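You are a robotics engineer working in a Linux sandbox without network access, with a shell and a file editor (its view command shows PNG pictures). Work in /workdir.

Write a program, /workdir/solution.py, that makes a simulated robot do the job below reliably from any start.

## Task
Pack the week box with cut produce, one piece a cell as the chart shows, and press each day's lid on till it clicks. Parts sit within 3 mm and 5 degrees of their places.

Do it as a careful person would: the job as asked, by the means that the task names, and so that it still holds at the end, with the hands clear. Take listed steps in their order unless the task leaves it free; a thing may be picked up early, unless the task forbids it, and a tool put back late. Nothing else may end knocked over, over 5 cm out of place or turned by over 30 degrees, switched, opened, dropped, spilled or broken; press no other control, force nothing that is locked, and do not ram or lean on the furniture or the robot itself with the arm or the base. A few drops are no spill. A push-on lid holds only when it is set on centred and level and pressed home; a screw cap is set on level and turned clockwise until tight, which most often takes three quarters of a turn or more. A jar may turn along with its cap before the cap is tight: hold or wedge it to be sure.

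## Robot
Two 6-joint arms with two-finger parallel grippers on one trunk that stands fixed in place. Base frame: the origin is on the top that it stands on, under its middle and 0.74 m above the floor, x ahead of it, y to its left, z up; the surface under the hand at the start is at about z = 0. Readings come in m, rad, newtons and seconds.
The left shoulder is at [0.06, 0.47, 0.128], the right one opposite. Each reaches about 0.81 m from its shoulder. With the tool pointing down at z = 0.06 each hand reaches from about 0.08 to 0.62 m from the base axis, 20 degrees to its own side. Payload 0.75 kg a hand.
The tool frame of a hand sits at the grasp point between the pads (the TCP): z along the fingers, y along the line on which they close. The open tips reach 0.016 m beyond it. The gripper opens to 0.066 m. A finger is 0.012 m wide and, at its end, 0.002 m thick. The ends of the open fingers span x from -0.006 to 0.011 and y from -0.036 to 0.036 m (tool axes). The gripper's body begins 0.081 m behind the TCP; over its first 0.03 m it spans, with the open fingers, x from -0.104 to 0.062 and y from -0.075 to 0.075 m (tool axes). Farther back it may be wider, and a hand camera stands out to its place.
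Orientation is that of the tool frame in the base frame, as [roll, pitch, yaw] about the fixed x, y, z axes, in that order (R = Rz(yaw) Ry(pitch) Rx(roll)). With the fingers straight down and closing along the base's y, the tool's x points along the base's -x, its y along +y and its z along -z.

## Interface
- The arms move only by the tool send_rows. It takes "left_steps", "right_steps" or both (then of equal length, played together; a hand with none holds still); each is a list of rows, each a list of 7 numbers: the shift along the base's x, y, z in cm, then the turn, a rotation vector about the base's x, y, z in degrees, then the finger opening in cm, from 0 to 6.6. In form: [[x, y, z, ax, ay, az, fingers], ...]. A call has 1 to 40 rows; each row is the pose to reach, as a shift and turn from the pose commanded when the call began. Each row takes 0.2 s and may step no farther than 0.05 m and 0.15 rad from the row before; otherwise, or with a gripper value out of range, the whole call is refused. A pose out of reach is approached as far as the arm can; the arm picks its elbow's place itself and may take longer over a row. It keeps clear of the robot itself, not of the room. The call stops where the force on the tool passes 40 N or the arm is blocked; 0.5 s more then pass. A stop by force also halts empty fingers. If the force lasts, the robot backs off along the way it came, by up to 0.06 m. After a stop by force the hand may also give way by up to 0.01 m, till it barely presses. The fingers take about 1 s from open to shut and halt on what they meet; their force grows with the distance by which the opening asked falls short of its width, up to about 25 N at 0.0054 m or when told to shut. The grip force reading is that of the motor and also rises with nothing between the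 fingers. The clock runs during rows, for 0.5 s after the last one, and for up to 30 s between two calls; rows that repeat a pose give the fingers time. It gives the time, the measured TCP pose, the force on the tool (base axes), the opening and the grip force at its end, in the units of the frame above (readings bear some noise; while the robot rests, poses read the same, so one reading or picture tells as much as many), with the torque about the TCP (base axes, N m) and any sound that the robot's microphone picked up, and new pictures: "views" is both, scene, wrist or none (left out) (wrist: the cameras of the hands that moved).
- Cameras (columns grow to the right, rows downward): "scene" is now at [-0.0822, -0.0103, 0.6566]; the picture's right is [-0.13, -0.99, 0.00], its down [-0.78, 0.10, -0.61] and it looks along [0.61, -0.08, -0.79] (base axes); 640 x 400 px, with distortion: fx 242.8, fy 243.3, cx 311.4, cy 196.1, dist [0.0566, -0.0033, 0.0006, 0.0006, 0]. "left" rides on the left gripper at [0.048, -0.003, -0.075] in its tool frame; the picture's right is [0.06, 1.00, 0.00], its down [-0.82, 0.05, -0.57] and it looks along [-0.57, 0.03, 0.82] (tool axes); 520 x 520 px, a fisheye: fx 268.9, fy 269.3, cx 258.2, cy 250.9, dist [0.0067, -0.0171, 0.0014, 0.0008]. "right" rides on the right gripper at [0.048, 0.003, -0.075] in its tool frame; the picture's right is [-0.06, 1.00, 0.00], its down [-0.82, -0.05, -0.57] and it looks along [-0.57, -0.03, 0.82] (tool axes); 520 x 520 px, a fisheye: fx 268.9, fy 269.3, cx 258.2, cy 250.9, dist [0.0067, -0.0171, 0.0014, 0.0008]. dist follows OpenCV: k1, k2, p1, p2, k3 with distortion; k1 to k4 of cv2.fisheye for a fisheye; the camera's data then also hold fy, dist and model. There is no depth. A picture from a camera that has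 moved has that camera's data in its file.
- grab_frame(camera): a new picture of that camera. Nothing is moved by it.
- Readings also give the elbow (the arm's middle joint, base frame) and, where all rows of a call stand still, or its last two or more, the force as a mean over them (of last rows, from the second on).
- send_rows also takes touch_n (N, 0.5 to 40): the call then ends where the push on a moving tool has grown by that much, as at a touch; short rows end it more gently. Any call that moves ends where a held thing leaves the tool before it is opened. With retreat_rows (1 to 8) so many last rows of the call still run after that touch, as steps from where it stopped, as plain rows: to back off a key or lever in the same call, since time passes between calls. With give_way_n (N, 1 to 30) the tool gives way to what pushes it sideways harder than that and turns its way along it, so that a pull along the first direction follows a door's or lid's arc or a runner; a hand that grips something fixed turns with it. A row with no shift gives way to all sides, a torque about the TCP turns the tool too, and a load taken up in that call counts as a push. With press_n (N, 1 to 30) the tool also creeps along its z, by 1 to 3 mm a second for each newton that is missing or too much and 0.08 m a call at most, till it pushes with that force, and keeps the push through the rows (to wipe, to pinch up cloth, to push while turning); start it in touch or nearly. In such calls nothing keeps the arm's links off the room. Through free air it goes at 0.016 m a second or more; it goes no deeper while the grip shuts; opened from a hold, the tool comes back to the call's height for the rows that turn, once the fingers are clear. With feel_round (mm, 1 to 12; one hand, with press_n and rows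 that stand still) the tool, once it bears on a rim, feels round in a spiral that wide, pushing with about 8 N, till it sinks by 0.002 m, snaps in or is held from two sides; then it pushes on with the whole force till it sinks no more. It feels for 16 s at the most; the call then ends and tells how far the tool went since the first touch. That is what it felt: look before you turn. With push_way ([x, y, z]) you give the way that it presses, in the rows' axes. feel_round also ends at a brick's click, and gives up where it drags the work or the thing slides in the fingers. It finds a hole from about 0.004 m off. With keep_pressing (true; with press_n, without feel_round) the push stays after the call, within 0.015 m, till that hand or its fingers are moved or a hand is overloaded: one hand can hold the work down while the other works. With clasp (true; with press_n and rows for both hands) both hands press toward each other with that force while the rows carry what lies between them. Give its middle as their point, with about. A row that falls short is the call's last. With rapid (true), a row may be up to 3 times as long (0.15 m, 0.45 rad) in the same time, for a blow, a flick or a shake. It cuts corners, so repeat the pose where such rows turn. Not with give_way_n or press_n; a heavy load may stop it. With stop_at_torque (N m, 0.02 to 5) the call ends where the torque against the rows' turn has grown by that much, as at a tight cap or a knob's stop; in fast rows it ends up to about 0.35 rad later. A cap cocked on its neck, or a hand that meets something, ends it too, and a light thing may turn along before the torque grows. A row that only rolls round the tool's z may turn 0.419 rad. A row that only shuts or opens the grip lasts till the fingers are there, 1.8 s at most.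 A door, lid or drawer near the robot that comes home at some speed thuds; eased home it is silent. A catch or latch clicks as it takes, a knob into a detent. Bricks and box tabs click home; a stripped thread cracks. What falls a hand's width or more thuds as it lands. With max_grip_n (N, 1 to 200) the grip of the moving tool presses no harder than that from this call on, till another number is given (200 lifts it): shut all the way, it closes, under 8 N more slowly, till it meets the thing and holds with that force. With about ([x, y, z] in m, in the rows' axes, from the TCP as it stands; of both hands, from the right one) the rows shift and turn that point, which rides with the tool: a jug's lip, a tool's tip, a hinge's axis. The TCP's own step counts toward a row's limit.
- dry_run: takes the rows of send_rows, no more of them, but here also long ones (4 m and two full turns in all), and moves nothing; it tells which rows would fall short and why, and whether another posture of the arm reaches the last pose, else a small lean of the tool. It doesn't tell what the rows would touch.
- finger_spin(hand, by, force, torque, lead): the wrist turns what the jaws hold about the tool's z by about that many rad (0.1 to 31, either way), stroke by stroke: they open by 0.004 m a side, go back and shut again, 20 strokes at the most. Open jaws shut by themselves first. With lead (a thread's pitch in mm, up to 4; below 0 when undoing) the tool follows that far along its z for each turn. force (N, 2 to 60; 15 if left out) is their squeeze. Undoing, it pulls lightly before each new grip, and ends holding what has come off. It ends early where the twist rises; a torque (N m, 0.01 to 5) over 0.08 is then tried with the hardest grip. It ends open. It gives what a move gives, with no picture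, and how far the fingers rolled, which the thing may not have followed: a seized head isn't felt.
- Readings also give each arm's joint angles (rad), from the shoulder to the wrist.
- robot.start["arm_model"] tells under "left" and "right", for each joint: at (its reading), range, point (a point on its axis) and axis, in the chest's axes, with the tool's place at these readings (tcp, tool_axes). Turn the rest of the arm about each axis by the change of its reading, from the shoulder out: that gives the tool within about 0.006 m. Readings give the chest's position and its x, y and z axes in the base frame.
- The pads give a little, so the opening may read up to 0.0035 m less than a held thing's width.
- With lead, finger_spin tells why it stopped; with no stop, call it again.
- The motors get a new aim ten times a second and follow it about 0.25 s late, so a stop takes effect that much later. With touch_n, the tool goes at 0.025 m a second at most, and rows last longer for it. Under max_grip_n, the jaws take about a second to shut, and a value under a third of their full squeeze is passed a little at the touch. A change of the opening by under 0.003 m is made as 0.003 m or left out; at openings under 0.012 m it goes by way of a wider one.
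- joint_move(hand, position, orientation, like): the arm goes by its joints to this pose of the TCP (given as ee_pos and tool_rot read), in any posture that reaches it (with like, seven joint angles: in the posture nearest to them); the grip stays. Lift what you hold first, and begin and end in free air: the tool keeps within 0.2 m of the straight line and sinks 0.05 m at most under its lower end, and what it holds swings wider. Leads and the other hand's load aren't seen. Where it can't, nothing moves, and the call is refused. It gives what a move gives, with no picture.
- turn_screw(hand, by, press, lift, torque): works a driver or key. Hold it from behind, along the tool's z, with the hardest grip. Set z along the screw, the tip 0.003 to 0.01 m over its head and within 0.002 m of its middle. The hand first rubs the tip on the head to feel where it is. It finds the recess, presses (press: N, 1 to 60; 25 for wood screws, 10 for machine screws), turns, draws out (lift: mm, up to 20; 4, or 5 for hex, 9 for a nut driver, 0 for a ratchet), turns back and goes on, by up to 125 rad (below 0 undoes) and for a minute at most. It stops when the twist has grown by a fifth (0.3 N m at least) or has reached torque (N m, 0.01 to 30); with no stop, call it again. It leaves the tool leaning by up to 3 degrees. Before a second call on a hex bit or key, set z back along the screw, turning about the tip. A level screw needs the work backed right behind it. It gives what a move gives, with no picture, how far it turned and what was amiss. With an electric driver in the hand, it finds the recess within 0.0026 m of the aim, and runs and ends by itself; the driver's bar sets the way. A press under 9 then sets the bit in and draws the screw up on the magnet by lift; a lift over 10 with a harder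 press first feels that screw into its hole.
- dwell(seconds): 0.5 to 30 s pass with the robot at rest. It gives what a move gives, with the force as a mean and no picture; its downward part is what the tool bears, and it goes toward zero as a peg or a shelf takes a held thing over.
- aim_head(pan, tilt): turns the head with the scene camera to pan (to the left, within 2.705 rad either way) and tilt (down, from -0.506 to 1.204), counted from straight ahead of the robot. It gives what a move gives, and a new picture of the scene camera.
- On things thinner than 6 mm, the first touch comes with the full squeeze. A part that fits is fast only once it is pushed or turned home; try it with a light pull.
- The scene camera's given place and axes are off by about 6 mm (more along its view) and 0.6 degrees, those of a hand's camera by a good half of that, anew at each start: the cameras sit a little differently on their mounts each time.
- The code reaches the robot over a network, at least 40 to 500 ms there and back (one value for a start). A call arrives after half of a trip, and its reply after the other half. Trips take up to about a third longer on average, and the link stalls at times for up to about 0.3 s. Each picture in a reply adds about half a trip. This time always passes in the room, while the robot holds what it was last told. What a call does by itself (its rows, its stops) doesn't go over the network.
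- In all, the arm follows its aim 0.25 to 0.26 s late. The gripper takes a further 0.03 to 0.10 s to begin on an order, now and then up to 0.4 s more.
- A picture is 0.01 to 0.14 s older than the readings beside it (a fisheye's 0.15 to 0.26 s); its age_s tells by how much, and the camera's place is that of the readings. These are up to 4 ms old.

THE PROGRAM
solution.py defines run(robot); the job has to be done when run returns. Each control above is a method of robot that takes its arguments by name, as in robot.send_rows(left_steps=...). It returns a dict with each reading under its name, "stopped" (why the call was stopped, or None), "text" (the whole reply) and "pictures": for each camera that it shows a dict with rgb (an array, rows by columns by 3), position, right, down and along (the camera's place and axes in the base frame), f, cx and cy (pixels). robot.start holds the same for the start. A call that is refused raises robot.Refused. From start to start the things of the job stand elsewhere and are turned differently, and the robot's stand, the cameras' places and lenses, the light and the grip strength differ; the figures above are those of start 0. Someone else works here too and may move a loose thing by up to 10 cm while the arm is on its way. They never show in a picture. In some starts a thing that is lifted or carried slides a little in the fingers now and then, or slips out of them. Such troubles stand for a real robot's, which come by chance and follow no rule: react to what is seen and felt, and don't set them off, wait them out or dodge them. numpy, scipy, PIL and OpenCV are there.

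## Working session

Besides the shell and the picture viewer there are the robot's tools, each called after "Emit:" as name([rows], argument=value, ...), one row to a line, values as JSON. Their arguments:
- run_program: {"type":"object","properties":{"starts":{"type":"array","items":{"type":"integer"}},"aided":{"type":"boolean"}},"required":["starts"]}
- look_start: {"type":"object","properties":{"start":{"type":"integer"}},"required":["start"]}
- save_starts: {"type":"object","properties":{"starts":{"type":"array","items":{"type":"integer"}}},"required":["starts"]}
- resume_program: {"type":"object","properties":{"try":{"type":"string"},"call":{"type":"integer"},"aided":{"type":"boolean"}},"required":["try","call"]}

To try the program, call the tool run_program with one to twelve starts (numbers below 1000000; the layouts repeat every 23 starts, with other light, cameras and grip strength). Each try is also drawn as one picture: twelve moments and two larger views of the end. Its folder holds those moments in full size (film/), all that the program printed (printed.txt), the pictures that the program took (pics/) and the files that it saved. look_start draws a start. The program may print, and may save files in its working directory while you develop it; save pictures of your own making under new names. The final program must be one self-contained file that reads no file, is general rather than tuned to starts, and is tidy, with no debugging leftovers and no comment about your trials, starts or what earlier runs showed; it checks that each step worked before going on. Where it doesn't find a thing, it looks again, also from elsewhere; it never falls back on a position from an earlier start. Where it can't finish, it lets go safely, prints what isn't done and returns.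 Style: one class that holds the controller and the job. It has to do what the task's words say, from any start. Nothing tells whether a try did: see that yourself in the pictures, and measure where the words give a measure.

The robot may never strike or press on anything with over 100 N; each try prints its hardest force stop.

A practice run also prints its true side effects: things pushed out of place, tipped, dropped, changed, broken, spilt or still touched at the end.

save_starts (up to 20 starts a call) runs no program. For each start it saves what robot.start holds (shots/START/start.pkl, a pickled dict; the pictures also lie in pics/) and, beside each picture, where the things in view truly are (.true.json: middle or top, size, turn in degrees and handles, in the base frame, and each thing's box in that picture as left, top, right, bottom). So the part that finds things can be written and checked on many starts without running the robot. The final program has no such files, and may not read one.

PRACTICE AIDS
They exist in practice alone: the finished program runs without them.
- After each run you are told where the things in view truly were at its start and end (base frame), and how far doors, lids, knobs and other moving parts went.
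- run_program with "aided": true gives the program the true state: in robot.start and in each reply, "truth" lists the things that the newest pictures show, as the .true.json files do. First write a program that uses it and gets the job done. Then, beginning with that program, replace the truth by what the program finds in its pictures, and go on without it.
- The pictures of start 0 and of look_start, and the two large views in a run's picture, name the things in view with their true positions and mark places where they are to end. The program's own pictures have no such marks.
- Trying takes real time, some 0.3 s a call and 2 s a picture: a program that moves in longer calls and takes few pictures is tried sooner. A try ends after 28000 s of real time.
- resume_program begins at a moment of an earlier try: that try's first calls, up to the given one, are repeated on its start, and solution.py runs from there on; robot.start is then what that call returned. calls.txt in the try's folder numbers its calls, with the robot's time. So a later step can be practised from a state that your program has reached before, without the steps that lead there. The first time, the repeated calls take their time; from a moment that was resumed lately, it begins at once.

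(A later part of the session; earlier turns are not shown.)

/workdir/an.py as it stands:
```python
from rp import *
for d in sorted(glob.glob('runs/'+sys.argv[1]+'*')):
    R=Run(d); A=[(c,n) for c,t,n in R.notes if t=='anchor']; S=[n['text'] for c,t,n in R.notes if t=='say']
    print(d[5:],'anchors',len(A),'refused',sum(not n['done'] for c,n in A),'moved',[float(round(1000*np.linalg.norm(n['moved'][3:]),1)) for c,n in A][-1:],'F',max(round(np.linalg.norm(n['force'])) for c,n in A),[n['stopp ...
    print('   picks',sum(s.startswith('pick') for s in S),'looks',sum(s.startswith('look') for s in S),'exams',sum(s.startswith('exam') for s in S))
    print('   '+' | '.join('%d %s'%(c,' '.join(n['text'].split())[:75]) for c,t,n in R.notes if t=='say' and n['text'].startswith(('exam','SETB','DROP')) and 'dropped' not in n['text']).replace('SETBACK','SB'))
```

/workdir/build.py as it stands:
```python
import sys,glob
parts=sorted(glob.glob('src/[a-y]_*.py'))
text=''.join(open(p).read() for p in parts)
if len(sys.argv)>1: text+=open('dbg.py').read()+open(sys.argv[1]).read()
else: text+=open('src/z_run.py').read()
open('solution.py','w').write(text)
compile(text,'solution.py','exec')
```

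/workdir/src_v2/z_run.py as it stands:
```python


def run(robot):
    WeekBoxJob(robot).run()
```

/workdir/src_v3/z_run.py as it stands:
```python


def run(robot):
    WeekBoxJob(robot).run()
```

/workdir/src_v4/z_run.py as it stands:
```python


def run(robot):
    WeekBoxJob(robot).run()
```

Emit:
run_program(starts=[127,81,132,149,136,122,88,147,144,96], aided=true)

```text
start 127: the program ran to its end; ended at 1262 s after 547 calls; force stops 0; side effects: none; picture: runs/035_start127/film.png
truly, at the start (base frame, m): week box middle [0.313, -0.145, 0.03], turned -96.0 degrees; kale floret middle [0.449, 0.242, 0.023], turned -86.0 degrees; cucumber round middle [0.384, 0.243, 0.024], turned -69.0 degrees; apple wedge middle [0.192, 0.246, 0.018], turned -68.0 degrees; carrot stub middle [0.321, 0.242, 0.019], turned -90.0 degrees; apple wedge middle [0.191, 0.172, 0.018], turned -109.0 degrees; pineapple cube middle [0.258, 0.242, 0.025], turned -90.0 degrees; pineapple cube middle [0.256, 0.171, 0.025], turned -67.0 degrees; kale floret middle [0.449, 0.171, 0.023], turned -92.0 degrees; cucumber round middle [0.385, 0.171, 0.024], turned -104.0 degrees; apple wedge middle [0.193, 0.101, 0.018], turned -109.0 degrees; carrot stub middle [0.319, 0.171, 0.019], turned -112.0 degrees; kale floret middle [0.447, 0.097, 0.023], turned -108.0 degrees; cucumber round middle [0.382, 0.099, 0.024], turned -71.0 degrees; pineapple cube middle [0.253, 0.102, 0.025], turned -106.0 degrees; carrot stub middle [0.319, 0.101, 0.019], turned -71.0 degrees
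truly, at the end (base frame, m): week box middle [0.313, -0.145, 0.03], turned -96.0 degrees; kale floret middle [0.259, -0.21, 0.023], turned -155.0 degrees; cucumber round middle [0.372, -0.283, 0.024], turned -157.0 degrees; carrot stub middle [0.248, -0.274, 0.019], turned -96.0 degrees; pineapple cube middle [0.386, -0.154, 0.025], turned 174.0 degrees; cucumber round middle [0.266, -0.139, 0.024], turned 180.0 degrees; pineapple cube middle [0.271, -0.073, 0.025], turned 171.0 degrees; monday lid middle [0.339, -0.015, 0.069], turned 84.0 degrees; tuesday lid middle [0.331, -0.081, 0.069], turned 84.0 degrees; wednesday lid middle [0.324, -0.146, 0.069], turned -96.0 degrees; thursday lid middle [0.317, -0.212, 0.069], turned -96.0 degrees; friday lid middle [0.31, -0.277, 0.069], turned -96.0 degrees; wheat tier middle [0.304, 0.421, 0.021], turned -70.0 degrees; siphon cap middle [0.43, 0.375, 0.013], turned 90.0 degrees; shallow foil pan middle [0.321, 0.171, 0.011], turned -91.0 degrees; drip dish middle [0.304, 0.6, 0.02], turned -90.0 degrees
Setback: Friday's lid isn't where it was.
The box is packed and all its lids are on.
15 5 1261.7 548

start 81: the program ran to its end; ended at 1224 s after 568 calls; force stops 0; side effects: none; picture: runs/035_start81/film.png
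truly, at the start (base frame, m): week box middle [0.313, -0.145, 0.03], turned -96.0 degrees; kale floret middle [0.449, 0.242, 0.023], turned -86.0 degrees; cucumber round middle [0.384, 0.243, 0.024], turned -69.0 degrees; apple wedge middle [0.192, 0.246, 0.018], turned -68.0 degrees; carrot stub middle [0.321, 0.242, 0.019], turned -90.0 degrees; apple wedge middle [0.191, 0.172, 0.018], turned -109.0 degrees; pineapple cube middle [0.258, 0.242, 0.025], turned -90.0 degrees; pineapple cube middle [0.256, 0.171, 0.025], turned -67.0 degrees; kale floret middle [0.448, 0.171, 0.023], turned -92.0 degrees; cucumber round middle [0.385, 0.171, 0.024], turned -104.0 degrees; apple wedge middle [0.193, 0.101, 0.018], turned -109.0 degrees; carrot stub middle [0.319, 0.171, 0.019], turned -112.0 degrees; kale floret middle [0.447, 0.097, 0.023], turned -108.0 degrees; cucumber round middle [0.382, 0.099, 0.024], turned -71.0 degrees; pineapple cube middle [0.253, 0.102, 0.025], turned -106.0 degrees; carrot stub middle [0.319, 0.101, 0.019], turned -71.0 degrees
truly, at the end (base frame, m): week box middle [0.313, -0.145, 0.03], turned -96.0 degrees; kale floret middle [0.256, -0.205, 0.023], turned -154.0 degrees; cucumber round middle [0.37, -0.285, 0.024], turned -146.0 degrees; apple wedge middle [0.376, -0.213, 0.019], turned -141.0 degrees; carrot stub middle [0.25, -0.271, 0.019], turned -97.0 degrees; pineapple cube middle [0.386, -0.153, 0.025], turned 173.0 degrees; cucumber round middle [0.263, -0.141, 0.024], turned 170.0 degrees; kale floret middle [0.399, -0.025, 0.023], turned -65.0 degrees; pineapple cube middle [0.271, -0.069, 0.025], turned 173.0 degrees; carrot stub middle [0.391, -0.087, 0.019], turned -96.0 degrees; monday lid middle [0.338,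 -0.015, 0.069], turned 84.0 degrees; tuesday lid middle [0.331, -0.081, 0.069], turned 84.0 degrees; wednesday lid middle [0.324, -0.146, 0.069], turned -96.0 degrees; thursday lid middle [0.317, -0.212, 0.069], turned -96.0 degrees; friday lid middle [0.31, -0.277, 0.069], turned -96.0 degrees; wheat tier middle [0.304, 0.421, 0.021], turned -70.0 degrees
Setback: the kale isn't under the fingers.
The box is packed and all its lids are on.
15 5 1223.4 569

start 132: the program ran to its end; ended at 1383 s after 579 calls; force stops 0; side effects: none; picture: runs/035_start132/film.png
truly, at the start (base frame, m): week box middle [0.342, -0.153, 0.03], turned -88.0 degrees; kale floret middle [0.486, 0.228, 0.023], turned -86.0 degrees; cucumber round middle [0.421, 0.229, 0.024], turned -69.0 degrees; apple wedge middle [0.229, 0.231, 0.018], turned -68.0 degrees; carrot stub middle [0.358, 0.228, 0.019], turned -90.0 degrees; apple wedge middle [0.229, 0.158, 0.018], turned -109.0 degrees; pineapple cube middle [0.295, 0.228, 0.025], turned -90.0 degrees; pineapple cube middle [0.294, 0.157, 0.025], turned -67.0 degrees; kale floret middle [0.486, 0.157, 0.023], turned -91.0 degrees; cucumber round middle [0.422, 0.157, 0.024], turned -104.0 degrees; apple wedge middle [0.23, 0.086, 0.018], turned -109.0 degrees; carrot stub middle [0.357, 0.157, 0.019], turned -111.0 degrees; kale floret middle [0.485, 0.083, 0.023], turned -108.0 degrees; cucumber round middle [0.42, 0.085, 0.024], turned -71.0 degrees; pineapple cube middle [0.291, 0.088, 0.025], turned -106.0 degrees; carrot stub middle [0.357, 0.087, 0.019], turned -70.0 degrees
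truly, at the end (base frame, m): week box middle [0.343, -0.153, 0.03], turned -88.0 degrees; cucumber round middle [0.418, -0.279, 0.024], turned -157.0 degrees; carrot stub middle [0.297, -0.286, 0.019], turned -177.0 degrees; pineapple cube middle [0.415, -0.151, 0.025], turned 88.0 degrees; cucumber round middle [0.291, -0.156, 0.024], turned 179.0 degrees; apple wedge middle [0.288, -0.014, 0.018], turned 4.0 degrees; kale floret middle [0.413, -0.02, 0.023], turned -53.0 degrees; pineapple cube middle [0.293, -0.088, 0.025], turned -179.0 degrees; monday lid middle [0.35, -0.02, 0.069], turned -88.0 degrees; tuesday lid middle [0.352, -0.086, 0.069], turned 92.0 degrees; wednesday lid middle [0.354, -0.152, 0.069], turned -88.0 degrees; thursday lid middle [0.356, -0.218, 0.069], turned -88.0 degrees; friday lid middle [0.358, -0.284, 0.069], turned -88.0 degrees; wheat tier middle [0.304, 0.421, 0.021], turned -70.0 degrees; siphon cap middle [0.43, 0.375, 0.013], turned 90.0 degrees; drip dish middle [0.304, 0.6, 0.02], turned -90.0 degrees
Setback: the kale isn't where it was.
The box is packed and all its lids are on.
15 5 1382.8 580

start 149: the program ran to its end; ended at 1255 s after 579 calls; force stops 0; side effects: none; picture: runs/035_start149/film.png
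truly, at the start (base frame, m): week box middle [0.297, -0.156, 0.03], turned -88.0 degrees; kale floret middle [0.408, 0.26, 0.023], turned -82.0 degrees; cucumber round middle [0.342, 0.257, 0.024], turned -66.0 degrees; apple wedge middle [0.151, 0.248, 0.018], turned -65.0 degrees; carrot stub middle [0.279, 0.252, 0.019], turned -87.0 degrees; apple wedge middle [0.155, 0.175, 0.018], turned -105.0 degrees; pineapple cube middle [0.217, 0.248, 0.025], turned -87.0 degrees; pineapple cube middle [0.22, 0.177, 0.025], turned -63.0 degrees; kale floret middle [0.411, 0.188, 0.023], turned -88.0 degrees; cucumber round middle [0.348, 0.185, 0.024], turned -101.0 degrees; apple wedge middle [0.16, 0.103, 0.018], turned -106.0 degrees; carrot stub middle [0.282, 0.181, 0.019], turned -108.0 degrees; kale floret middle [0.414, 0.115, 0.023], turned -105.0 degrees; cucumber round middle [0.349, 0.113, 0.024], turned -67.0 degrees; pineapple cube middle [0.221, 0.108, 0.025], turned -102.0 degrees; carrot stub middle [0.286, 0.111, 0.019], turned -67.0 degrees
truly, at the end (base frame, m): week box middle [0.299, -0.155, 0.03], turned -88.0 degrees; kale floret middle [0.252, -0.223, 0.023], turned -138.0 degrees; cucumber round middle [0.377, -0.283, 0.024], turned 166.0 degrees; carrot stub middle [0.255, -0.289, 0.019], turned -177.0 degrees; pineapple cube middle [0.37, -0.153, 0.025], turned 89.0 degrees; cucumber round middle [0.247, -0.16, 0.024], turned -171.0 degrees; apple wedge middle [0.248, -0.017, 0.018], turned -56.0 degrees; kale floret middle [0.375, -0.011, 0.02], turned -32.0 degrees; pineapple cube middle [0.247, -0.09, 0.025], turned -177.0 degrees; carrot stub middle [0.366, -0.086, 0.019], turned -89.0 degrees; monday lid middle [0.304, -0.022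, 0.069], turned -88.0 degrees; tuesday lid middle [0.307, -0.088, 0.069], turned 92.0 degrees; wednesday lid middle [0.31, -0.154, 0.069], turned -88.0 degrees; thursday lid middle [0.312, -0.22, 0.069], turned -88.0 degrees; friday lid middle [0.315, -0.286, 0.069], turned -88.0 degrees; wheat tier middle [0.304, 0.421, 0.021], turned -70.0 degrees
Setback: stopped in row 10 (left hand): the held thing left the tool.
Setback: stopped in row 6 (left hand): the held thing left the tool.
The box is packed and all its lids are on.
15 5 1254.5 580

start 136: the program ran to its end; ended at 1368 s after 597 calls; force stops 0; side effects: none; picture: runs/035_start136/film.png
truly, at the start (base frame, m): week box middle [0.314, -0.15, 0.03], turned -91.0 degrees; kale floret middle [0.499, 0.235, 0.023], turned -85.0 degrees; cucumber round middle [0.433, 0.235, 0.024], turned -68.0 degrees; apple wedge middle [0.241, 0.234, 0.018], turned -67.0 degrees; carrot stub middle [0.37, 0.233, 0.019], turned -89.0 degrees; apple wedge middle [0.242, 0.161, 0.018], turned -108.0 degrees; pineapple cube middle [0.307, 0.232, 0.025], turned -89.0 degrees; pineapple cube middle [0.307, 0.161, 0.025], turned -66.0 degrees; kale floret middle [0.499, 0.164, 0.023], turned -91.0 degrees; cucumber round middle [0.435, 0.163, 0.024], turned -103.0 degrees; apple wedge middle [0.245, 0.09, 0.018], turned -108.0 degrees; carrot stub middle [0.37, 0.162, 0.019], turned -111.0 degrees; kale floret middle [0.499, 0.09, 0.023], turned -107.0 degrees; cucumber round middle [0.434, 0.091, 0.024], turned -70.0 degrees; pineapple cube middle [0.305, 0.092, 0.025], turned -105.0 degrees; carrot stub middle [0.371, 0.092, 0.019], turned -70.0 degrees
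truly, at the end (base frame, m): week box middle [0.315, -0.15, 0.03], turned -91.0 degrees; cucumber round middle [0.384, -0.283, 0.024], turned -140.0 degrees; carrot stub middle [0.266, -0.283, 0.019], turned 179.0 degrees; pineapple cube middle [0.395, -0.145, 0.023], turned 176.0 degrees; cucumber round middle [0.265, -0.144, 0.024], turned 153.0 degrees; kale floret middle [0.393, -0.021, 0.023], turned -54.0 degrees; pineapple cube middle [0.267, -0.086, 0.025], turned 176.0 degrees; carrot stub middle [0.389, -0.083, 0.019], turned -92.0 degrees; monday lid middle [0.329, -0.019, 0.069], turned -91.0 degrees; tuesday lid middle [0.328, -0.085, 0.069], turned 89.0 degrees; wednesday lid middle [0.326, -0.151, 0.069], turned -91.0 degrees; thursday lid middle [0.325, -0.217, 0.069], turned -91.0 degrees; friday lid middle [0.324, -0.282, 0.069], turned -91.0 degrees; wheat tier middle [0.304, 0.421, 0.021], turned -70.0 degrees; siphon cap middle [0.43, 0.375, 0.013], turned 90.0 degrees; drip dish middle [0.304, 0.6, 0.02], turned -90.0 degrees
Setback: stopped in row 6 (right hand): the held thing left the tool.
Setback: stopped in row 7 (right hand): the held thing left the tool.
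The box is packed and all its lids are on.
15 5 1367.3 598

start 122: the program ran to its end; ended at 1364 s after 536 calls; force stops 0; side effects: none; picture: runs/035_start122/film.png
truly, at the start (base frame, m): week box middle [0.296, -0.159, 0.03], turned -95.0 degrees; kale floret middle [0.418, 0.23, 0.023], turned -89.0 degrees; cucumber round middle [0.352, 0.235, 0.024], turned -73.0 degrees; apple wedge middle [0.161, 0.25, 0.018], turned -72.0 degrees; carrot stub middle [0.289, 0.238, 0.019], turned -94.0 degrees; apple wedge middle [0.156, 0.177, 0.018], turned -113.0 degrees; pineapple cube middle [0.227, 0.242, 0.025], turned -94.0 degrees; pineapple cube middle [0.221, 0.171, 0.025], turned -70.0 degrees; kale floret middle [0.412, 0.159, 0.023], turned -95.0 degrees; cucumber round middle [0.348, 0.163, 0.024], turned -108.0 degrees; apple wedge middle [0.152, 0.106, 0.018], turned -113.0 degrees; carrot stub middle [0.283, 0.168, 0.019], turned -115.0 degrees; kale floret middle [0.406, 0.085, 0.023], turned -112.0 degrees; cucumber round middle [0.341, 0.091, 0.024], turned -74.0 degrees; pineapple cube middle [0.213, 0.103, 0.025], turned -109.0 degrees; carrot stub middle [0.279, 0.097, 0.019], turned -74.0 degrees
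truly, at the end (base frame, m): week box middle [0.237, -0.144, 0.03], turned -95.0 degrees; kale floret middle [0.17, -0.212, 0.021], turned -92.0 degrees; cucumber round middle [0.3, -0.282, 0.024], turned -149.0 degrees; apple wedge middle [0.304, -0.212, 0.018], turned -144.0 degrees; carrot stub middle [0.177, -0.271, 0.019], turned -95.0 degrees; pineapple cube middle [0.31, -0.149, 0.025], turned 175.0 degrees; cucumber round middle [0.185, -0.139, 0.024], turned 164.0 degrees; kale floret middle [0.321, -0.02, 0.023], turned -57.0 degrees; pineapple cube middle [0.191, -0.074, 0.025], turned 174.0 degrees; carrot stub middle [0.313, -0.087, 0.019], turned -95.0 degrees; monday lid middle [0.258, -0.014, 0.069], turned -95.0 degrees; tuesday lid middle [0.253, -0.079, 0.069], turned -95.0 degrees; wednesday lid middle [0.248, -0.145, 0.069], turned -95.0 degrees; thursday lid middle [0.242, -0.211, 0.069], turned -95.0 degrees; friday lid middle [0.237, -0.277, 0.069], turned -95.0 degrees; wheat tier middle [0.304, 0.421, 0.021], turned -70.0 degrees
The box is packed and all its lids are on.
15 5 1362.9 537

start 88: the program ran to its end; ended at 1162 s after 521 calls; force stops 0; side effects: none; picture: runs/035_start88/film.png
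truly, at the start (base frame, m): week box middle [0.26, -0.145, 0.03], turned -95.0 degrees; kale floret middle [0.458, 0.245, 0.023], turned -86.0 degrees; cucumber round middle [0.393, 0.246, 0.024], turned -70.0 degrees; apple wedge middle [0.201, 0.249, 0.018], turned -69.0 degrees; carrot stub middle [0.33, 0.245, 0.019], turned -90.0 degrees; apple wedge middle [0.2, 0.176, 0.018], turned -109.0 degrees; pineapple cube middle [0.267, 0.245, 0.025], turned -90.0 degrees; pineapple cube middle [0.265, 0.174, 0.025], turned -67.0 degrees; kale floret middle [0.457, 0.173, 0.023], turned -92.0 degrees; cucumber round middle [0.394, 0.174, 0.024], turned -104.0 degrees; apple wedge middle [0.202, 0.104, 0.018], turned -110.0 degrees; carrot stub middle [0.328, 0.174, 0.019], turned -112.0 degrees; kale floret middle [0.456, 0.1, 0.023], turned -109.0 degrees; cucumber round middle [0.391, 0.102, 0.024], turned -71.0 degrees; pineapple cube middle [0.262, 0.106, 0.025], turned -106.0 degrees; carrot stub middle [0.328, 0.104, 0.019], turned -71.0 degrees
truly, at the end (base frame, m): week box middle [0.26, -0.144, 0.03], turned -95.0 degrees; kale floret middle [0.207, -0.203, 0.023], turned -146.0 degrees; cucumber round middle [0.32, -0.281, 0.024], turned -158.0 degrees; apple wedge middle [0.329, -0.211, 0.018], turned -147.0 degrees; carrot stub middle [0.199, -0.272, 0.019], turned -95.0 degrees; pineapple cube middle [0.332, -0.151, 0.025], turned 176.0 degrees; cucumber round middle [0.209, -0.141, 0.024], turned -118.0 degrees; apple wedge middle [0.224, -0.002, 0.018], turned -53.0 degrees; kale floret middle [0.344, -0.02, 0.023], turned -53.0 degrees; pineapple cube middle [0.217, -0.072, 0.025], turned 172.0 degrees; carrot stub middle [0.338, -0.087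, 0.019], turned -95.0 degrees; monday lid middle [0.282, -0.013, 0.069], turned -95.0 degrees; tuesday lid middle [0.276, -0.079, 0.069], turned 85.0 degrees; wednesday lid middle [0.271, -0.145, 0.069], turned -95.0 degrees; thursday lid middle [0.266, -0.21, 0.069], turned -95.0 degrees; friday lid middle [0.261, -0.276, 0.069], turned -95.0 degrees
The box is packed and all its lids are on.
15 5 1161.6 522

start 147: the program ran to its end; ended at 1161 s after 502 calls; force stops 0; side effects: none; picture: runs/035_start147/film.png
truly, at the start (base frame, m): week box middle [0.334, -0.258, 0.03], turned -87.0 degrees; kale floret middle [0.478, 0.153, 0.023], turned -87.0 degrees; cucumber round middle [0.412, 0.155, 0.024], turned -70.0 degrees; apple wedge middle [0.22, 0.161, 0.018], turned -69.0 degrees; carrot stub middle [0.349, 0.154, 0.019], turned -91.0 degrees; apple wedge middle [0.219, 0.087, 0.018], turned -110.0 degrees; pineapple cube middle [0.286, 0.156, 0.025], turned -91.0 degrees; pineapple cube middle [0.284, 0.085, 0.025], turned -68.0 degrees; kale floret middle [0.476, 0.081, 0.023], turned -93.0 degrees; cucumber round middle [0.412, 0.083, 0.024], turned -105.0 degrees; apple wedge middle [0.219, 0.016, 0.018], turned -110.0 degrees; carrot stub middle [0.347, 0.084, 0.019], turned -113.0 degrees; kale floret middle [0.473, 0.008, 0.023], turned -109.0 degrees; cucumber round middle [0.408, 0.01, 0.024], turned -72.0 degrees; pineapple cube middle [0.279, 0.016, 0.025], turned -107.0 degrees; carrot stub middle [0.345, 0.014, 0.019], turned -71.0 degrees
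truly, at the end (base frame, m): week box middle [0.335, -0.258, 0.03], turned -87.0 degrees; kale floret middle [0.289, -0.324, 0.023], turned -138.0 degrees; cucumber round middle [0.415, -0.385, 0.024], turned -155.0 degrees; apple wedge middle [0.419, -0.324, 0.018], turned -127.0 degrees; carrot stub middle [0.292, -0.391, 0.019], turned -177.0 degrees; pineapple cube middle [0.408, -0.253, 0.025], turned -88.0 degrees; cucumber round middle [0.283, -0.259, 0.024], turned -119.0 degrees; kale floret middle [0.402, -0.122, 0.023], turned -142.0 degrees; pineapple cube middle [0.282, -0.19, 0.025], turned 5.0 degrees; carrot stub middle [0.406, -0.187, 0.019], turned -178.0 degrees; monday lid middle [0.339, -0.125, 0.069], turned -87.0 degrees; tuesday lid middle [0.342, -0.191, 0.069], turned 93.0 degrees; wednesday lid middle [0.346, -0.257, 0.069], turned -87.0 degrees; thursday lid middle [0.349, -0.323, 0.069], turned -87.0 degrees; friday lid middle [0.352, -0.389, 0.069], turned -87.0 degrees; wheat tier middle [0.304, 0.321, 0.021], turned -70.0 degrees
Setback: the kale isn't under the fingers.
The box is packed and all its lids are on.
15 5 1160.4 503

start 144: the program ran to its end; ended at 1403 s after 635 calls; force stops 0; side effects: none; picture: runs/035_start144/film.png
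truly, at the start (base frame, m): week box middle [0.343, -0.16, 0.03], turned -92.0 degrees; kale floret middle [0.51, 0.248, 0.023], turned -85.0 degrees; cucumber round middle [0.444, 0.248, 0.024], turned -69.0 degrees; apple wedge middle [0.252, 0.248, 0.018], turned -68.0 degrees; carrot stub middle [0.381, 0.246, 0.019], turned -89.0 degrees; apple wedge middle [0.253, 0.174, 0.018], turned -108.0 degrees; pineapple cube middle [0.319, 0.245, 0.025], turned -89.0 degrees; pineapple cube middle [0.318, 0.174, 0.025], turned -66.0 degrees; kale floret middle [0.51, 0.176, 0.023], turned -91.0 degrees; cucumber round middle [0.446, 0.176, 0.024], turned -103.0 degrees; apple wedge middle [0.255, 0.103, 0.018], turned -109.0 degrees; carrot stub middle [0.381, 0.175, 0.019], turned -111.0 degrees; kale floret middle [0.51, 0.103, 0.023], turned -108.0 degrees; cucumber round middle [0.445, 0.103, 0.024], turned -70.0 degrees; pineapple cube middle [0.316, 0.105, 0.025], turned -105.0 degrees; carrot stub middle [0.382, 0.105, 0.019], turned -70.0 degrees
truly, at the end (base frame, m): week box middle [0.344, -0.159, 0.03], turned -92.0 degrees; kale floret middle [0.296, -0.219, 0.023], turned -141.0 degrees; cucumber round middle [0.413, -0.294, 0.024], turned -136.0 degrees; carrot stub middle [0.291, -0.288, 0.019], turned 176.0 degrees; pineapple cube middle [0.416, -0.163, 0.025], turned 86.0 degrees; cucumber round middle [0.295, -0.156, 0.024], turned 163.0 degrees; pineapple cube middle [0.298, -0.088, 0.025], turned 176.0 degrees; carrot stub middle [0.418, -0.095, 0.019], turned -93.0 degrees; monday lid middle [0.36, -0.027, 0.069], turned -92.0 degrees; tuesday lid middle [0.357, -0.093, 0.069], turned 88.0 degrees; wednesday lid middle [0.355, -0.159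, 0.069], turned -92.0 degrees; thursday lid middle [0.353, -0.225, 0.069], turned -92.0 degrees; friday lid middle [0.35, -0.291, 0.069], turned -92.0 degrees; wheat tier middle [0.304, 0.421, 0.021], turned -70.0 degrees; siphon cap middle [0.43, 0.375, 0.013], turned 90.0 degrees; drip dish middle [0.304, 0.6, 0.02], turned -90.0 degrees
Setback: stopped in row 1 (left hand): the held thing left the tool.
The box is packed and all its lids are on.
15 5 1403.2 636

start 96: the program ran to its end; ended at 1397 s after 592 calls; force stops 0; side effects: none; picture: runs/035_start96/film.png
truly, at the start (base frame, m): week box middle [0.284, -0.165, 0.03], turned -93.0 degrees; kale floret middle [0.495, 0.253, 0.023], turned -82.0 degrees; cucumber round middle [0.429, 0.25, 0.024], turned -66.0 degrees; apple wedge middle [0.238, 0.24, 0.018], turned -65.0 degrees; carrot stub middle [0.367, 0.244, 0.019], turned -86.0 degrees; apple wedge middle [0.242, 0.166, 0.018], turned -105.0 degrees; pineapple cube middle [0.304, 0.24, 0.025], turned -86.0 degrees; pineapple cube middle [0.307, 0.169, 0.025], turned -63.0 degrees; kale floret middle [0.499, 0.181, 0.023], turned -88.0 degrees; cucumber round middle [0.435, 0.178, 0.024], turned -100.0 degrees; apple wedge middle [0.248, 0.095, 0.018], turned -106.0 degrees; carrot stub middle [0.37, 0.174, 0.019], turned -108.0 degrees; kale floret middle [0.502, 0.108, 0.023], turned -105.0 degrees; cucumber round middle [0.437, 0.105, 0.024], turned -67.0 degrees; pineapple cube middle [0.309, 0.101, 0.025], turned -102.0 degrees; carrot stub middle [0.374, 0.103, 0.019], turned -67.0 degrees
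truly, at the end (base frame, m): week box middle [0.285, -0.164, 0.03], turned -93.0 degrees; kale floret middle [0.232, -0.227, 0.023], turned -139.0 degrees; cucumber round middle [0.344, -0.298, 0.024], turned -145.0 degrees; apple wedge middle [0.354, -0.23, 0.018], turned -140.0 degrees; carrot stub middle [0.229, -0.294, 0.019], turned -93.0 degrees; pineapple cube middle [0.359, -0.17, 0.025], turned 174.0 degrees; cucumber round middle [0.235, -0.161, 0.024], turned -174.0 degrees; kale floret middle [0.366, -0.039, 0.023], turned -53.0 degrees; pineapple cube middle [0.24, -0.095, 0.025], turned 174.0 degrees; carrot stub middle [0.36, -0.102, 0.019], turned -94.0 degrees; monday lid middle [0.303, -0.033, 0.069], turned -93.0 degrees; tuesday lid middle [0.3, -0.099, 0.069], turned 87.0 degrees; wednesday lid middle [0.296, -0.165, 0.069], turned 87.0 degrees; thursday lid middle [0.293, -0.231, 0.069], turned -93.0 degrees; friday lid middle [0.29, -0.297, 0.069], turned -93.0 degrees; wheat tier middle [0.304, 0.421, 0.021], turned -70.0 degrees
Setback: Monday's lid isn't where it was.
The box is packed and all its lids are on.
15 5 1396.9 593
```

```bash
cd /workdir; python3 ck.py 035 | cut -c1-260; python3 an.py 035 | grep -v anchors | cut -c1-420
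```

```text
035_start122 t1363 calls 537 picks 23 minpres [0.45, 0.56] bad [] high [((3, 0), ('kale', 0.054))] lids 5 [] snaps 5
035_start127 t1262 calls 548 picks 24 minpres [0.49, 0.52] bad [] high [((2, 1), ('kale', 0.054))] lids 5 [] snaps 5
      518 Friday's lid isn't where it was
035_start132 t1383 calls 580 picks 25 minpres [0.6, 0.66] bad [] high [((2, 1), ('kale', 0.054)), ((3, 0), ('kale', 0.054))] lids 5 [] snaps 5
      207 the kale isn't where it was
035_start136 t1367 calls 598 picks 27 minpres [0.57, 0.7] bad [] high [((2, 1), ('kale', 0.054)), ((3, 0), ('kale', 0.054))] lids 5 [] snaps 5
      171 stopped in row 6 (right hand): the held thing left the tool
      256 stopped in row 7 (right hand): the held thing left the tool
035_start144 t1403 calls 636 picks 26 minpres [0.38, 0.48] bad [] high [] lids 5 [] snaps 5
      148 stopped in row 1 (left hand): the held thing left the tool
035_start147 t1160 calls 503 picks 22 minpres [0.0, 0.53] bad [] high [((2, 1), ('kale', 0.054))] lids 5 [] snaps 5
      172 the kale isn't under the fingers
035_start149 t1254 calls 580 picks 26 minpres [0.4, 0.52] bad [] high [] lids 5 [] snaps 5
      77 stopped in row 10 (left hand): the held thing left the tool
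      422 stopped in row 6 (left hand): the held thing left the tool
035_start81 t1223 calls 569 picks 25 minpres [0.1, 0.66] bad [] high [((2, 1), ('kale', 0.054))] lids 5 [] snaps 5
      80 the kale isn't under the fingers
035_start88 t1162 calls 522 picks 23 minpres [0.57, 0.59] bad [] high [] lids 5 [] snaps 5
035_start96 t1397 calls 593 picks 25 minpres [0.42, 0.6] bad [] high [((2, 1), ('kale', 0.054))] lids 5 [] snaps 5
      465 Monday's lid isn't where it was
   picks 23 looks 23 exams 0
   
   picks 24 looks 24 exams 0
   518 SB Friday's lid isn't where it was
   picks 25 looks 25 exams 2
   207 exam kale 7 0.80 [0.233 0.089 0.004] > None | 207 SB the kale isn't where it was | 216 exam kale 7 0.78 [0.317 0.104 0.004] > 7 0.74 z4 true 6 t0
   picks 27 looks 27 exams 2
   171 SB stopped in row 6 (right hand): the held thing left the tool | 182 exam cucumber 5 0.94 [0.259 0.09 0.004] > 5 0.90 z4 true 3 t0 | 256 SB stopped in row 7 (right hand): the held thing left the tool | 268 exam pineapple 8 0.79 [0.325 0.119 0.004] > 10 0.80 z4 true 4 t115
   picks 26 looks 25 exams 5
   44 exam pineapple 8 0.75 [0.316 0.243 0.004] > 8 0.68 z4 true 3 t0 | 50 exam carrot 4 0.52 [0.255 0.111 0.004] > 0 0.85 z4 true 2 t0 | 60 exam carrot 3 0.73 [0.378 0.244 0.004] > 3 0.58 z4 true 3 t0 | 139 exam apple 0 0.80 [0.25 0.171 0.004] > 0 0.80 z4 true 4 t0 | 148 SB stopped in row 1 (left hand): the held thing left the tool | 158 exam apple 0 0.74 [0.254 0.168 0.004] > 0 0.78 z4 true 4 t0
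   picks 22 looks 22 exams 1
   172 SB the kale isn't under the fingers | 181 exam kale 7 0.71 [0.475 0.016 0.004] > 7 0.59 z4 true 8 t0
   picks 26 looks 26 exams 2
   77 SB stopped in row 10 (left hand): the held thing left the tool | 87 exam kale 7 0.75 [0.404 0.029 0. ] > 7 0.75 z0 true 7 t85 | 422 SB stopped in row 6 (left hand): the held thing left the tool | 432 exam cucumber 5 0.92 [0.354 0.248 0.004] > 5 0.90 z4 true 12 t0
   picks 25 looks 25 exams 1
   80 SB the kale isn't under the fingers | 89 exam kale 7 0.85 [0.422 0.116 0.004] > 7 0.80 z4 true 6 t0
   picks 23 looks 23 exams 0
   
   picks 25 looks 24 exams 1
   358 exam carrot 3 0.81 [0.371 0.238 0.004] > 3 0.60 z4 true 6 t0 | 465 SB Monday's lid isn't where it was
```

```bash
cd /workdir && python3 build.py && wc -l solution.py && grep -n -i -E "debug|truth|pickle|open\(|save|imwrite|TODO|trial|start [0-9]" solution.py | head -30; python3 -c "import ast;ast.parse(open('solution.py').read())"; sed -n 1,140p solution.py
```

```text
1871 solution.py
"""Packs the week box as its chart shows and presses each day's lid on.

The arms' readings are some millimetres and degrees off, so the program calibrates both arms and
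hand cameras against the box, and goes on doing so with each picture. Every thing is looked at from
nearby just before it is taken. Neither arm spans both the whole tray and the whole box: where no
one hand can do a transfer, the piece is set down on a free spot of the tray for the other hand.

Units are m and rad. A pose is a 4 x 4 matrix in the base frame. A hand's pose is that of the point
between its fingertips, with the tool's axes.
"""
from contextlib import suppress
from itertools import product
from types import SimpleNamespace

import cv2
import numpy as np
from scipy.linalg import block_diag
from scipy.spatial.transform import Rotation

rad = np.radians

# The robot.
HANDS = ("left", "right")
JOINTS = [0, 1, 3, 4, 5, 6]                         # the six of the seven readings that move
FINGERTIP = np.array([0.003, 0.0, 0.016])           # in the tool frame
FULL_OPENING = 0.066
KNUCKLES = np.array([(0, 0.034, -0.08), (0, -0.034, -0.08)])        # in the hand's frame
BASE_RADIUS, BASE_HEIGHT = 0.148, 0.17              # the room round an arm's base that they keep out of
SERVO_BIAS = rad([0, -0.72, -0.6, 0, 0, 0])                 # command less reading, before learning
SERVO_SLACK = rad([0.1, 0.65, 0.45, 0.15, 0.15, 0.15])      # half the band in which a joint sticks
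SHOULDER_SAG = rad(-3.4)                            # per m of reach

# The calibration: standard deviations at first, their growth from picture to picture, and a picture's own.
ARM_DOUBT = np.r_[rad([2, 1.5, 1.5, 4, 3, 3]), rad([0.35] * 3), 0.003, 0.003, 0.005]
ARM_DRIFT = np.r_[rad([0.02, 0.03, 0.03, 0.04, 0.05, 0.04]), np.zeros(6)]
BOX_DOUBT, BOX_DRIFT = np.array([0.02, 0.02, 0.06]), np.array([0.0002, 0.0002, 0.001])
PICTURE_DOUBT = np.r_[rad([0.1] * 3), [0.0004] * 3]
CALIBRATION_POSES = {   # x, y, z in the box's frame, heading and tilt in degrees
    "right": [(0, 0, 0.22, 0, 10), (0, 0.03, 0.14, -60, 0), (0, -0.08, 0.12, 0, 0), (0.03, 0, 0.15, 50, -5),
              (0, 0.02, 0.20, 90, 15), (-0.04, 0.11, 0.11, 90, 10)],
    "left": [(0, 0.15, 0.20, -90, 25), (0, 0.16, 0.12, -90, 10), (-0.04, 0.15, 0.15, -30, 5),
             (-0.04, 0.14, 0.13, -130, 10), (0, 0.22, 0.11, -90, 25)]}

# The box. Its frame lies under the middle of the cells, x to the back and y towards Monday.
# Here and below, bounds are the least and the most x, then the least and the most y.
DAYS = ("Monday", "Tuesday", "Wednesday", "Thursday", "Friday")
DAY_HUES = (0, 28, 125, 212, 278)                   # degrees: labels, lids and chart columns
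ROWS = ("front", "middle", "back")
DAY_PITCH, ROW_PITCH, CELL_HALF = 0.066, 0.061, 0.029
BOX_OUTLINE = (-0.1167, 0.0947, -0.1658, 0.1658)
BOX_CELLS = (-0.092, 0.092, -0.162, 0.162)
BOX_LABEL = (-0.1142, -0.0967, -0.0251, 0.0251)
BOX_TOP, DIVIDER_TOP, CELL_FLOOR = 0.060, 0.053, 0.003

# A lid. Its frame lies under the middle of its plug, x along it.
LID_OUTLINE = (-0.0944, 0.0944, -0.0323, 0.0323)
LID_WINDOW = (0.0357, 0.066, -0.0212, 0.0212)
LID_PLUG, LID_PLATE = 0.0054, 0.0074
HANDLE_LENGTH, HANDLE_WIDTH = 0.055, 0.012

# The tray. Its frame lies under its middle, x along it.
TRAY_OUTLINE, TRAY_FLAT = (-0.176, 0.176, -0.127, 0.127), (-0.156, 0.156, -0.107, 0.107)
TRAY_FLOOR, TRAY_RIM = 0.004, 0.02

# The chart. Its frame lies at the middle of the card's foot, x up the card and y towards Monday.
CHART_LEAN = rad(28)
CHART_COLUMNS = 0.126 - 0.0715 * np.arange(len(DAYS))
CHART_HEADING = (0.019, 0.051, -0.034, 0.034)
CHART_ROWS = np.array([0.0865, 0.158, 0.230])

# The produce's colours, from shade to glare. For each of these levels of green: the least and the most by
# which red exceeds green, the same for green over blue (in hundredths of a log), and how usual that level is.
GREEN_LEVELS = (40, 110, 200, 238)
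PRODUCE_COLOURS = {
    "apple": ((32, 72, 0, 50, 0.9), (26, 62, 8, 50, 1), (0, 28, 0, 42, 0.9), (-3, 6, -14, 28, 0.55)),
    "carrot": ((33, 66, 18, 92, 0.9), (34, 60, 32, 96, 1), (6, 30, 16, 60, 1), (-2, 8, -8, 40, 0.35)),
    "cucumber": ((-18, -3, 20, 43, 0.3), (-17, -3, 20, 43, 0.9), (-10, -1, 8, 35, 1), (-5, 2, -14, 26, 0.85)),
    "kale": ((-55, -8, 5, 85, 1), (-50, -6, 2, 80, 1), (-40, -6, 2, 70, 0.6), (-30, -6, 2, 50, 0)),
    "pineapple": ((9, 32, 44, 112, 0.6), (8, 31, 42, 115, 1), (0, 17, 35, 108, 1), (-2, 6, 2, 85, 0.8)),
    "apple flesh": ((8, 22, 38, 57, 0.9), (8, 20, 38, 56, 1), (5, 15, 30, 48, 1), (-2, 5, -10, 28, 0.55)),
    "carrot end": ((33, 66, 18, 92, 0.9), (30, 60, 32, 96, 1), (4, 30, 15, 60, 1), (-2, 8, -10, 45, 0.7))}
COLOURS = list(PRODUCE_COLOURS)
KINDS = COLOURS[:5]
DIRECTIONS, BORDER = 12, 120        # of the feature maps

# Planning and handling.
TABLE, TERRAIN_STEP = (0.0, 0.8, -0.7, 0.6), 0.002
RELAY_COST, AWKWARD, HOPELESS = 6, 12, 40       # costs of plans
TILTS = rad([0, 6, 12, 18, 24, -10, -20])
PARKING = {"left": (0.24, 0.38, 0.23), "right": (0.24, -0.42, 0.23)}
TRAVEL_HEIGHT = 0.10                # of empty fingertips
LOOK_HEIGHT = 0.08                  # of the fingertips, above what a piece lies on
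CARRY_HEIGHT = BOX_TOP + 0.018      # of a carried piece's underside
LID_CARRY = 0.097                   # the height of a carried lid's underside
LID_OPENING = 0.03
LID_NUDGES = ((0, 0), (0, 0), (0.002, 0), (-0.002, 0), (0, 0.002), (0, -0.002))
PRODUCE_GRIP, LID_GRIP, LID_PUSH = 15, 25, 30       # newtons
TOUCHES = (15, 18, 18, 18, 18)      # newtons; the tray is thin


class Setback(Exception):
    """A step went wrong, and may be tried again."""


class GiveUp(Exception):
    """The job can't go on."""


# ---------------------------------------------------------------- geometry

def pose(rotation=np.eye(3), position=(0, 0, 0)):
    result = np.eye(4)
    result[:3, :3], result[:3, 3] = rotation, position
    return result


def turn(vector):
    return cv2.Rodrigues(np.array(vector, float))[0]


def twist(six):
    """The pose with this rotation vector and shift."""
    return pose(turn(six[:3]), six[3:6])


def flat(x, y, yaw, z=0.0):
    return pose(turn([0, 0, yaw]), [x, y, z])


def shifted(frame, x=0.0, y=0.0, z=0.0):
    return pose(frame[:3, :3], frame[:3, 3] + [x, y, z])


def apply(frame, points):
    return np.asarray(points) @ frame[:3, :3].T + frame[:3, 3]


def inverse(frame):
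    return pose(frame[:3, :3].T, -frame[:3, :3].T @ frame[:3, 3])
```

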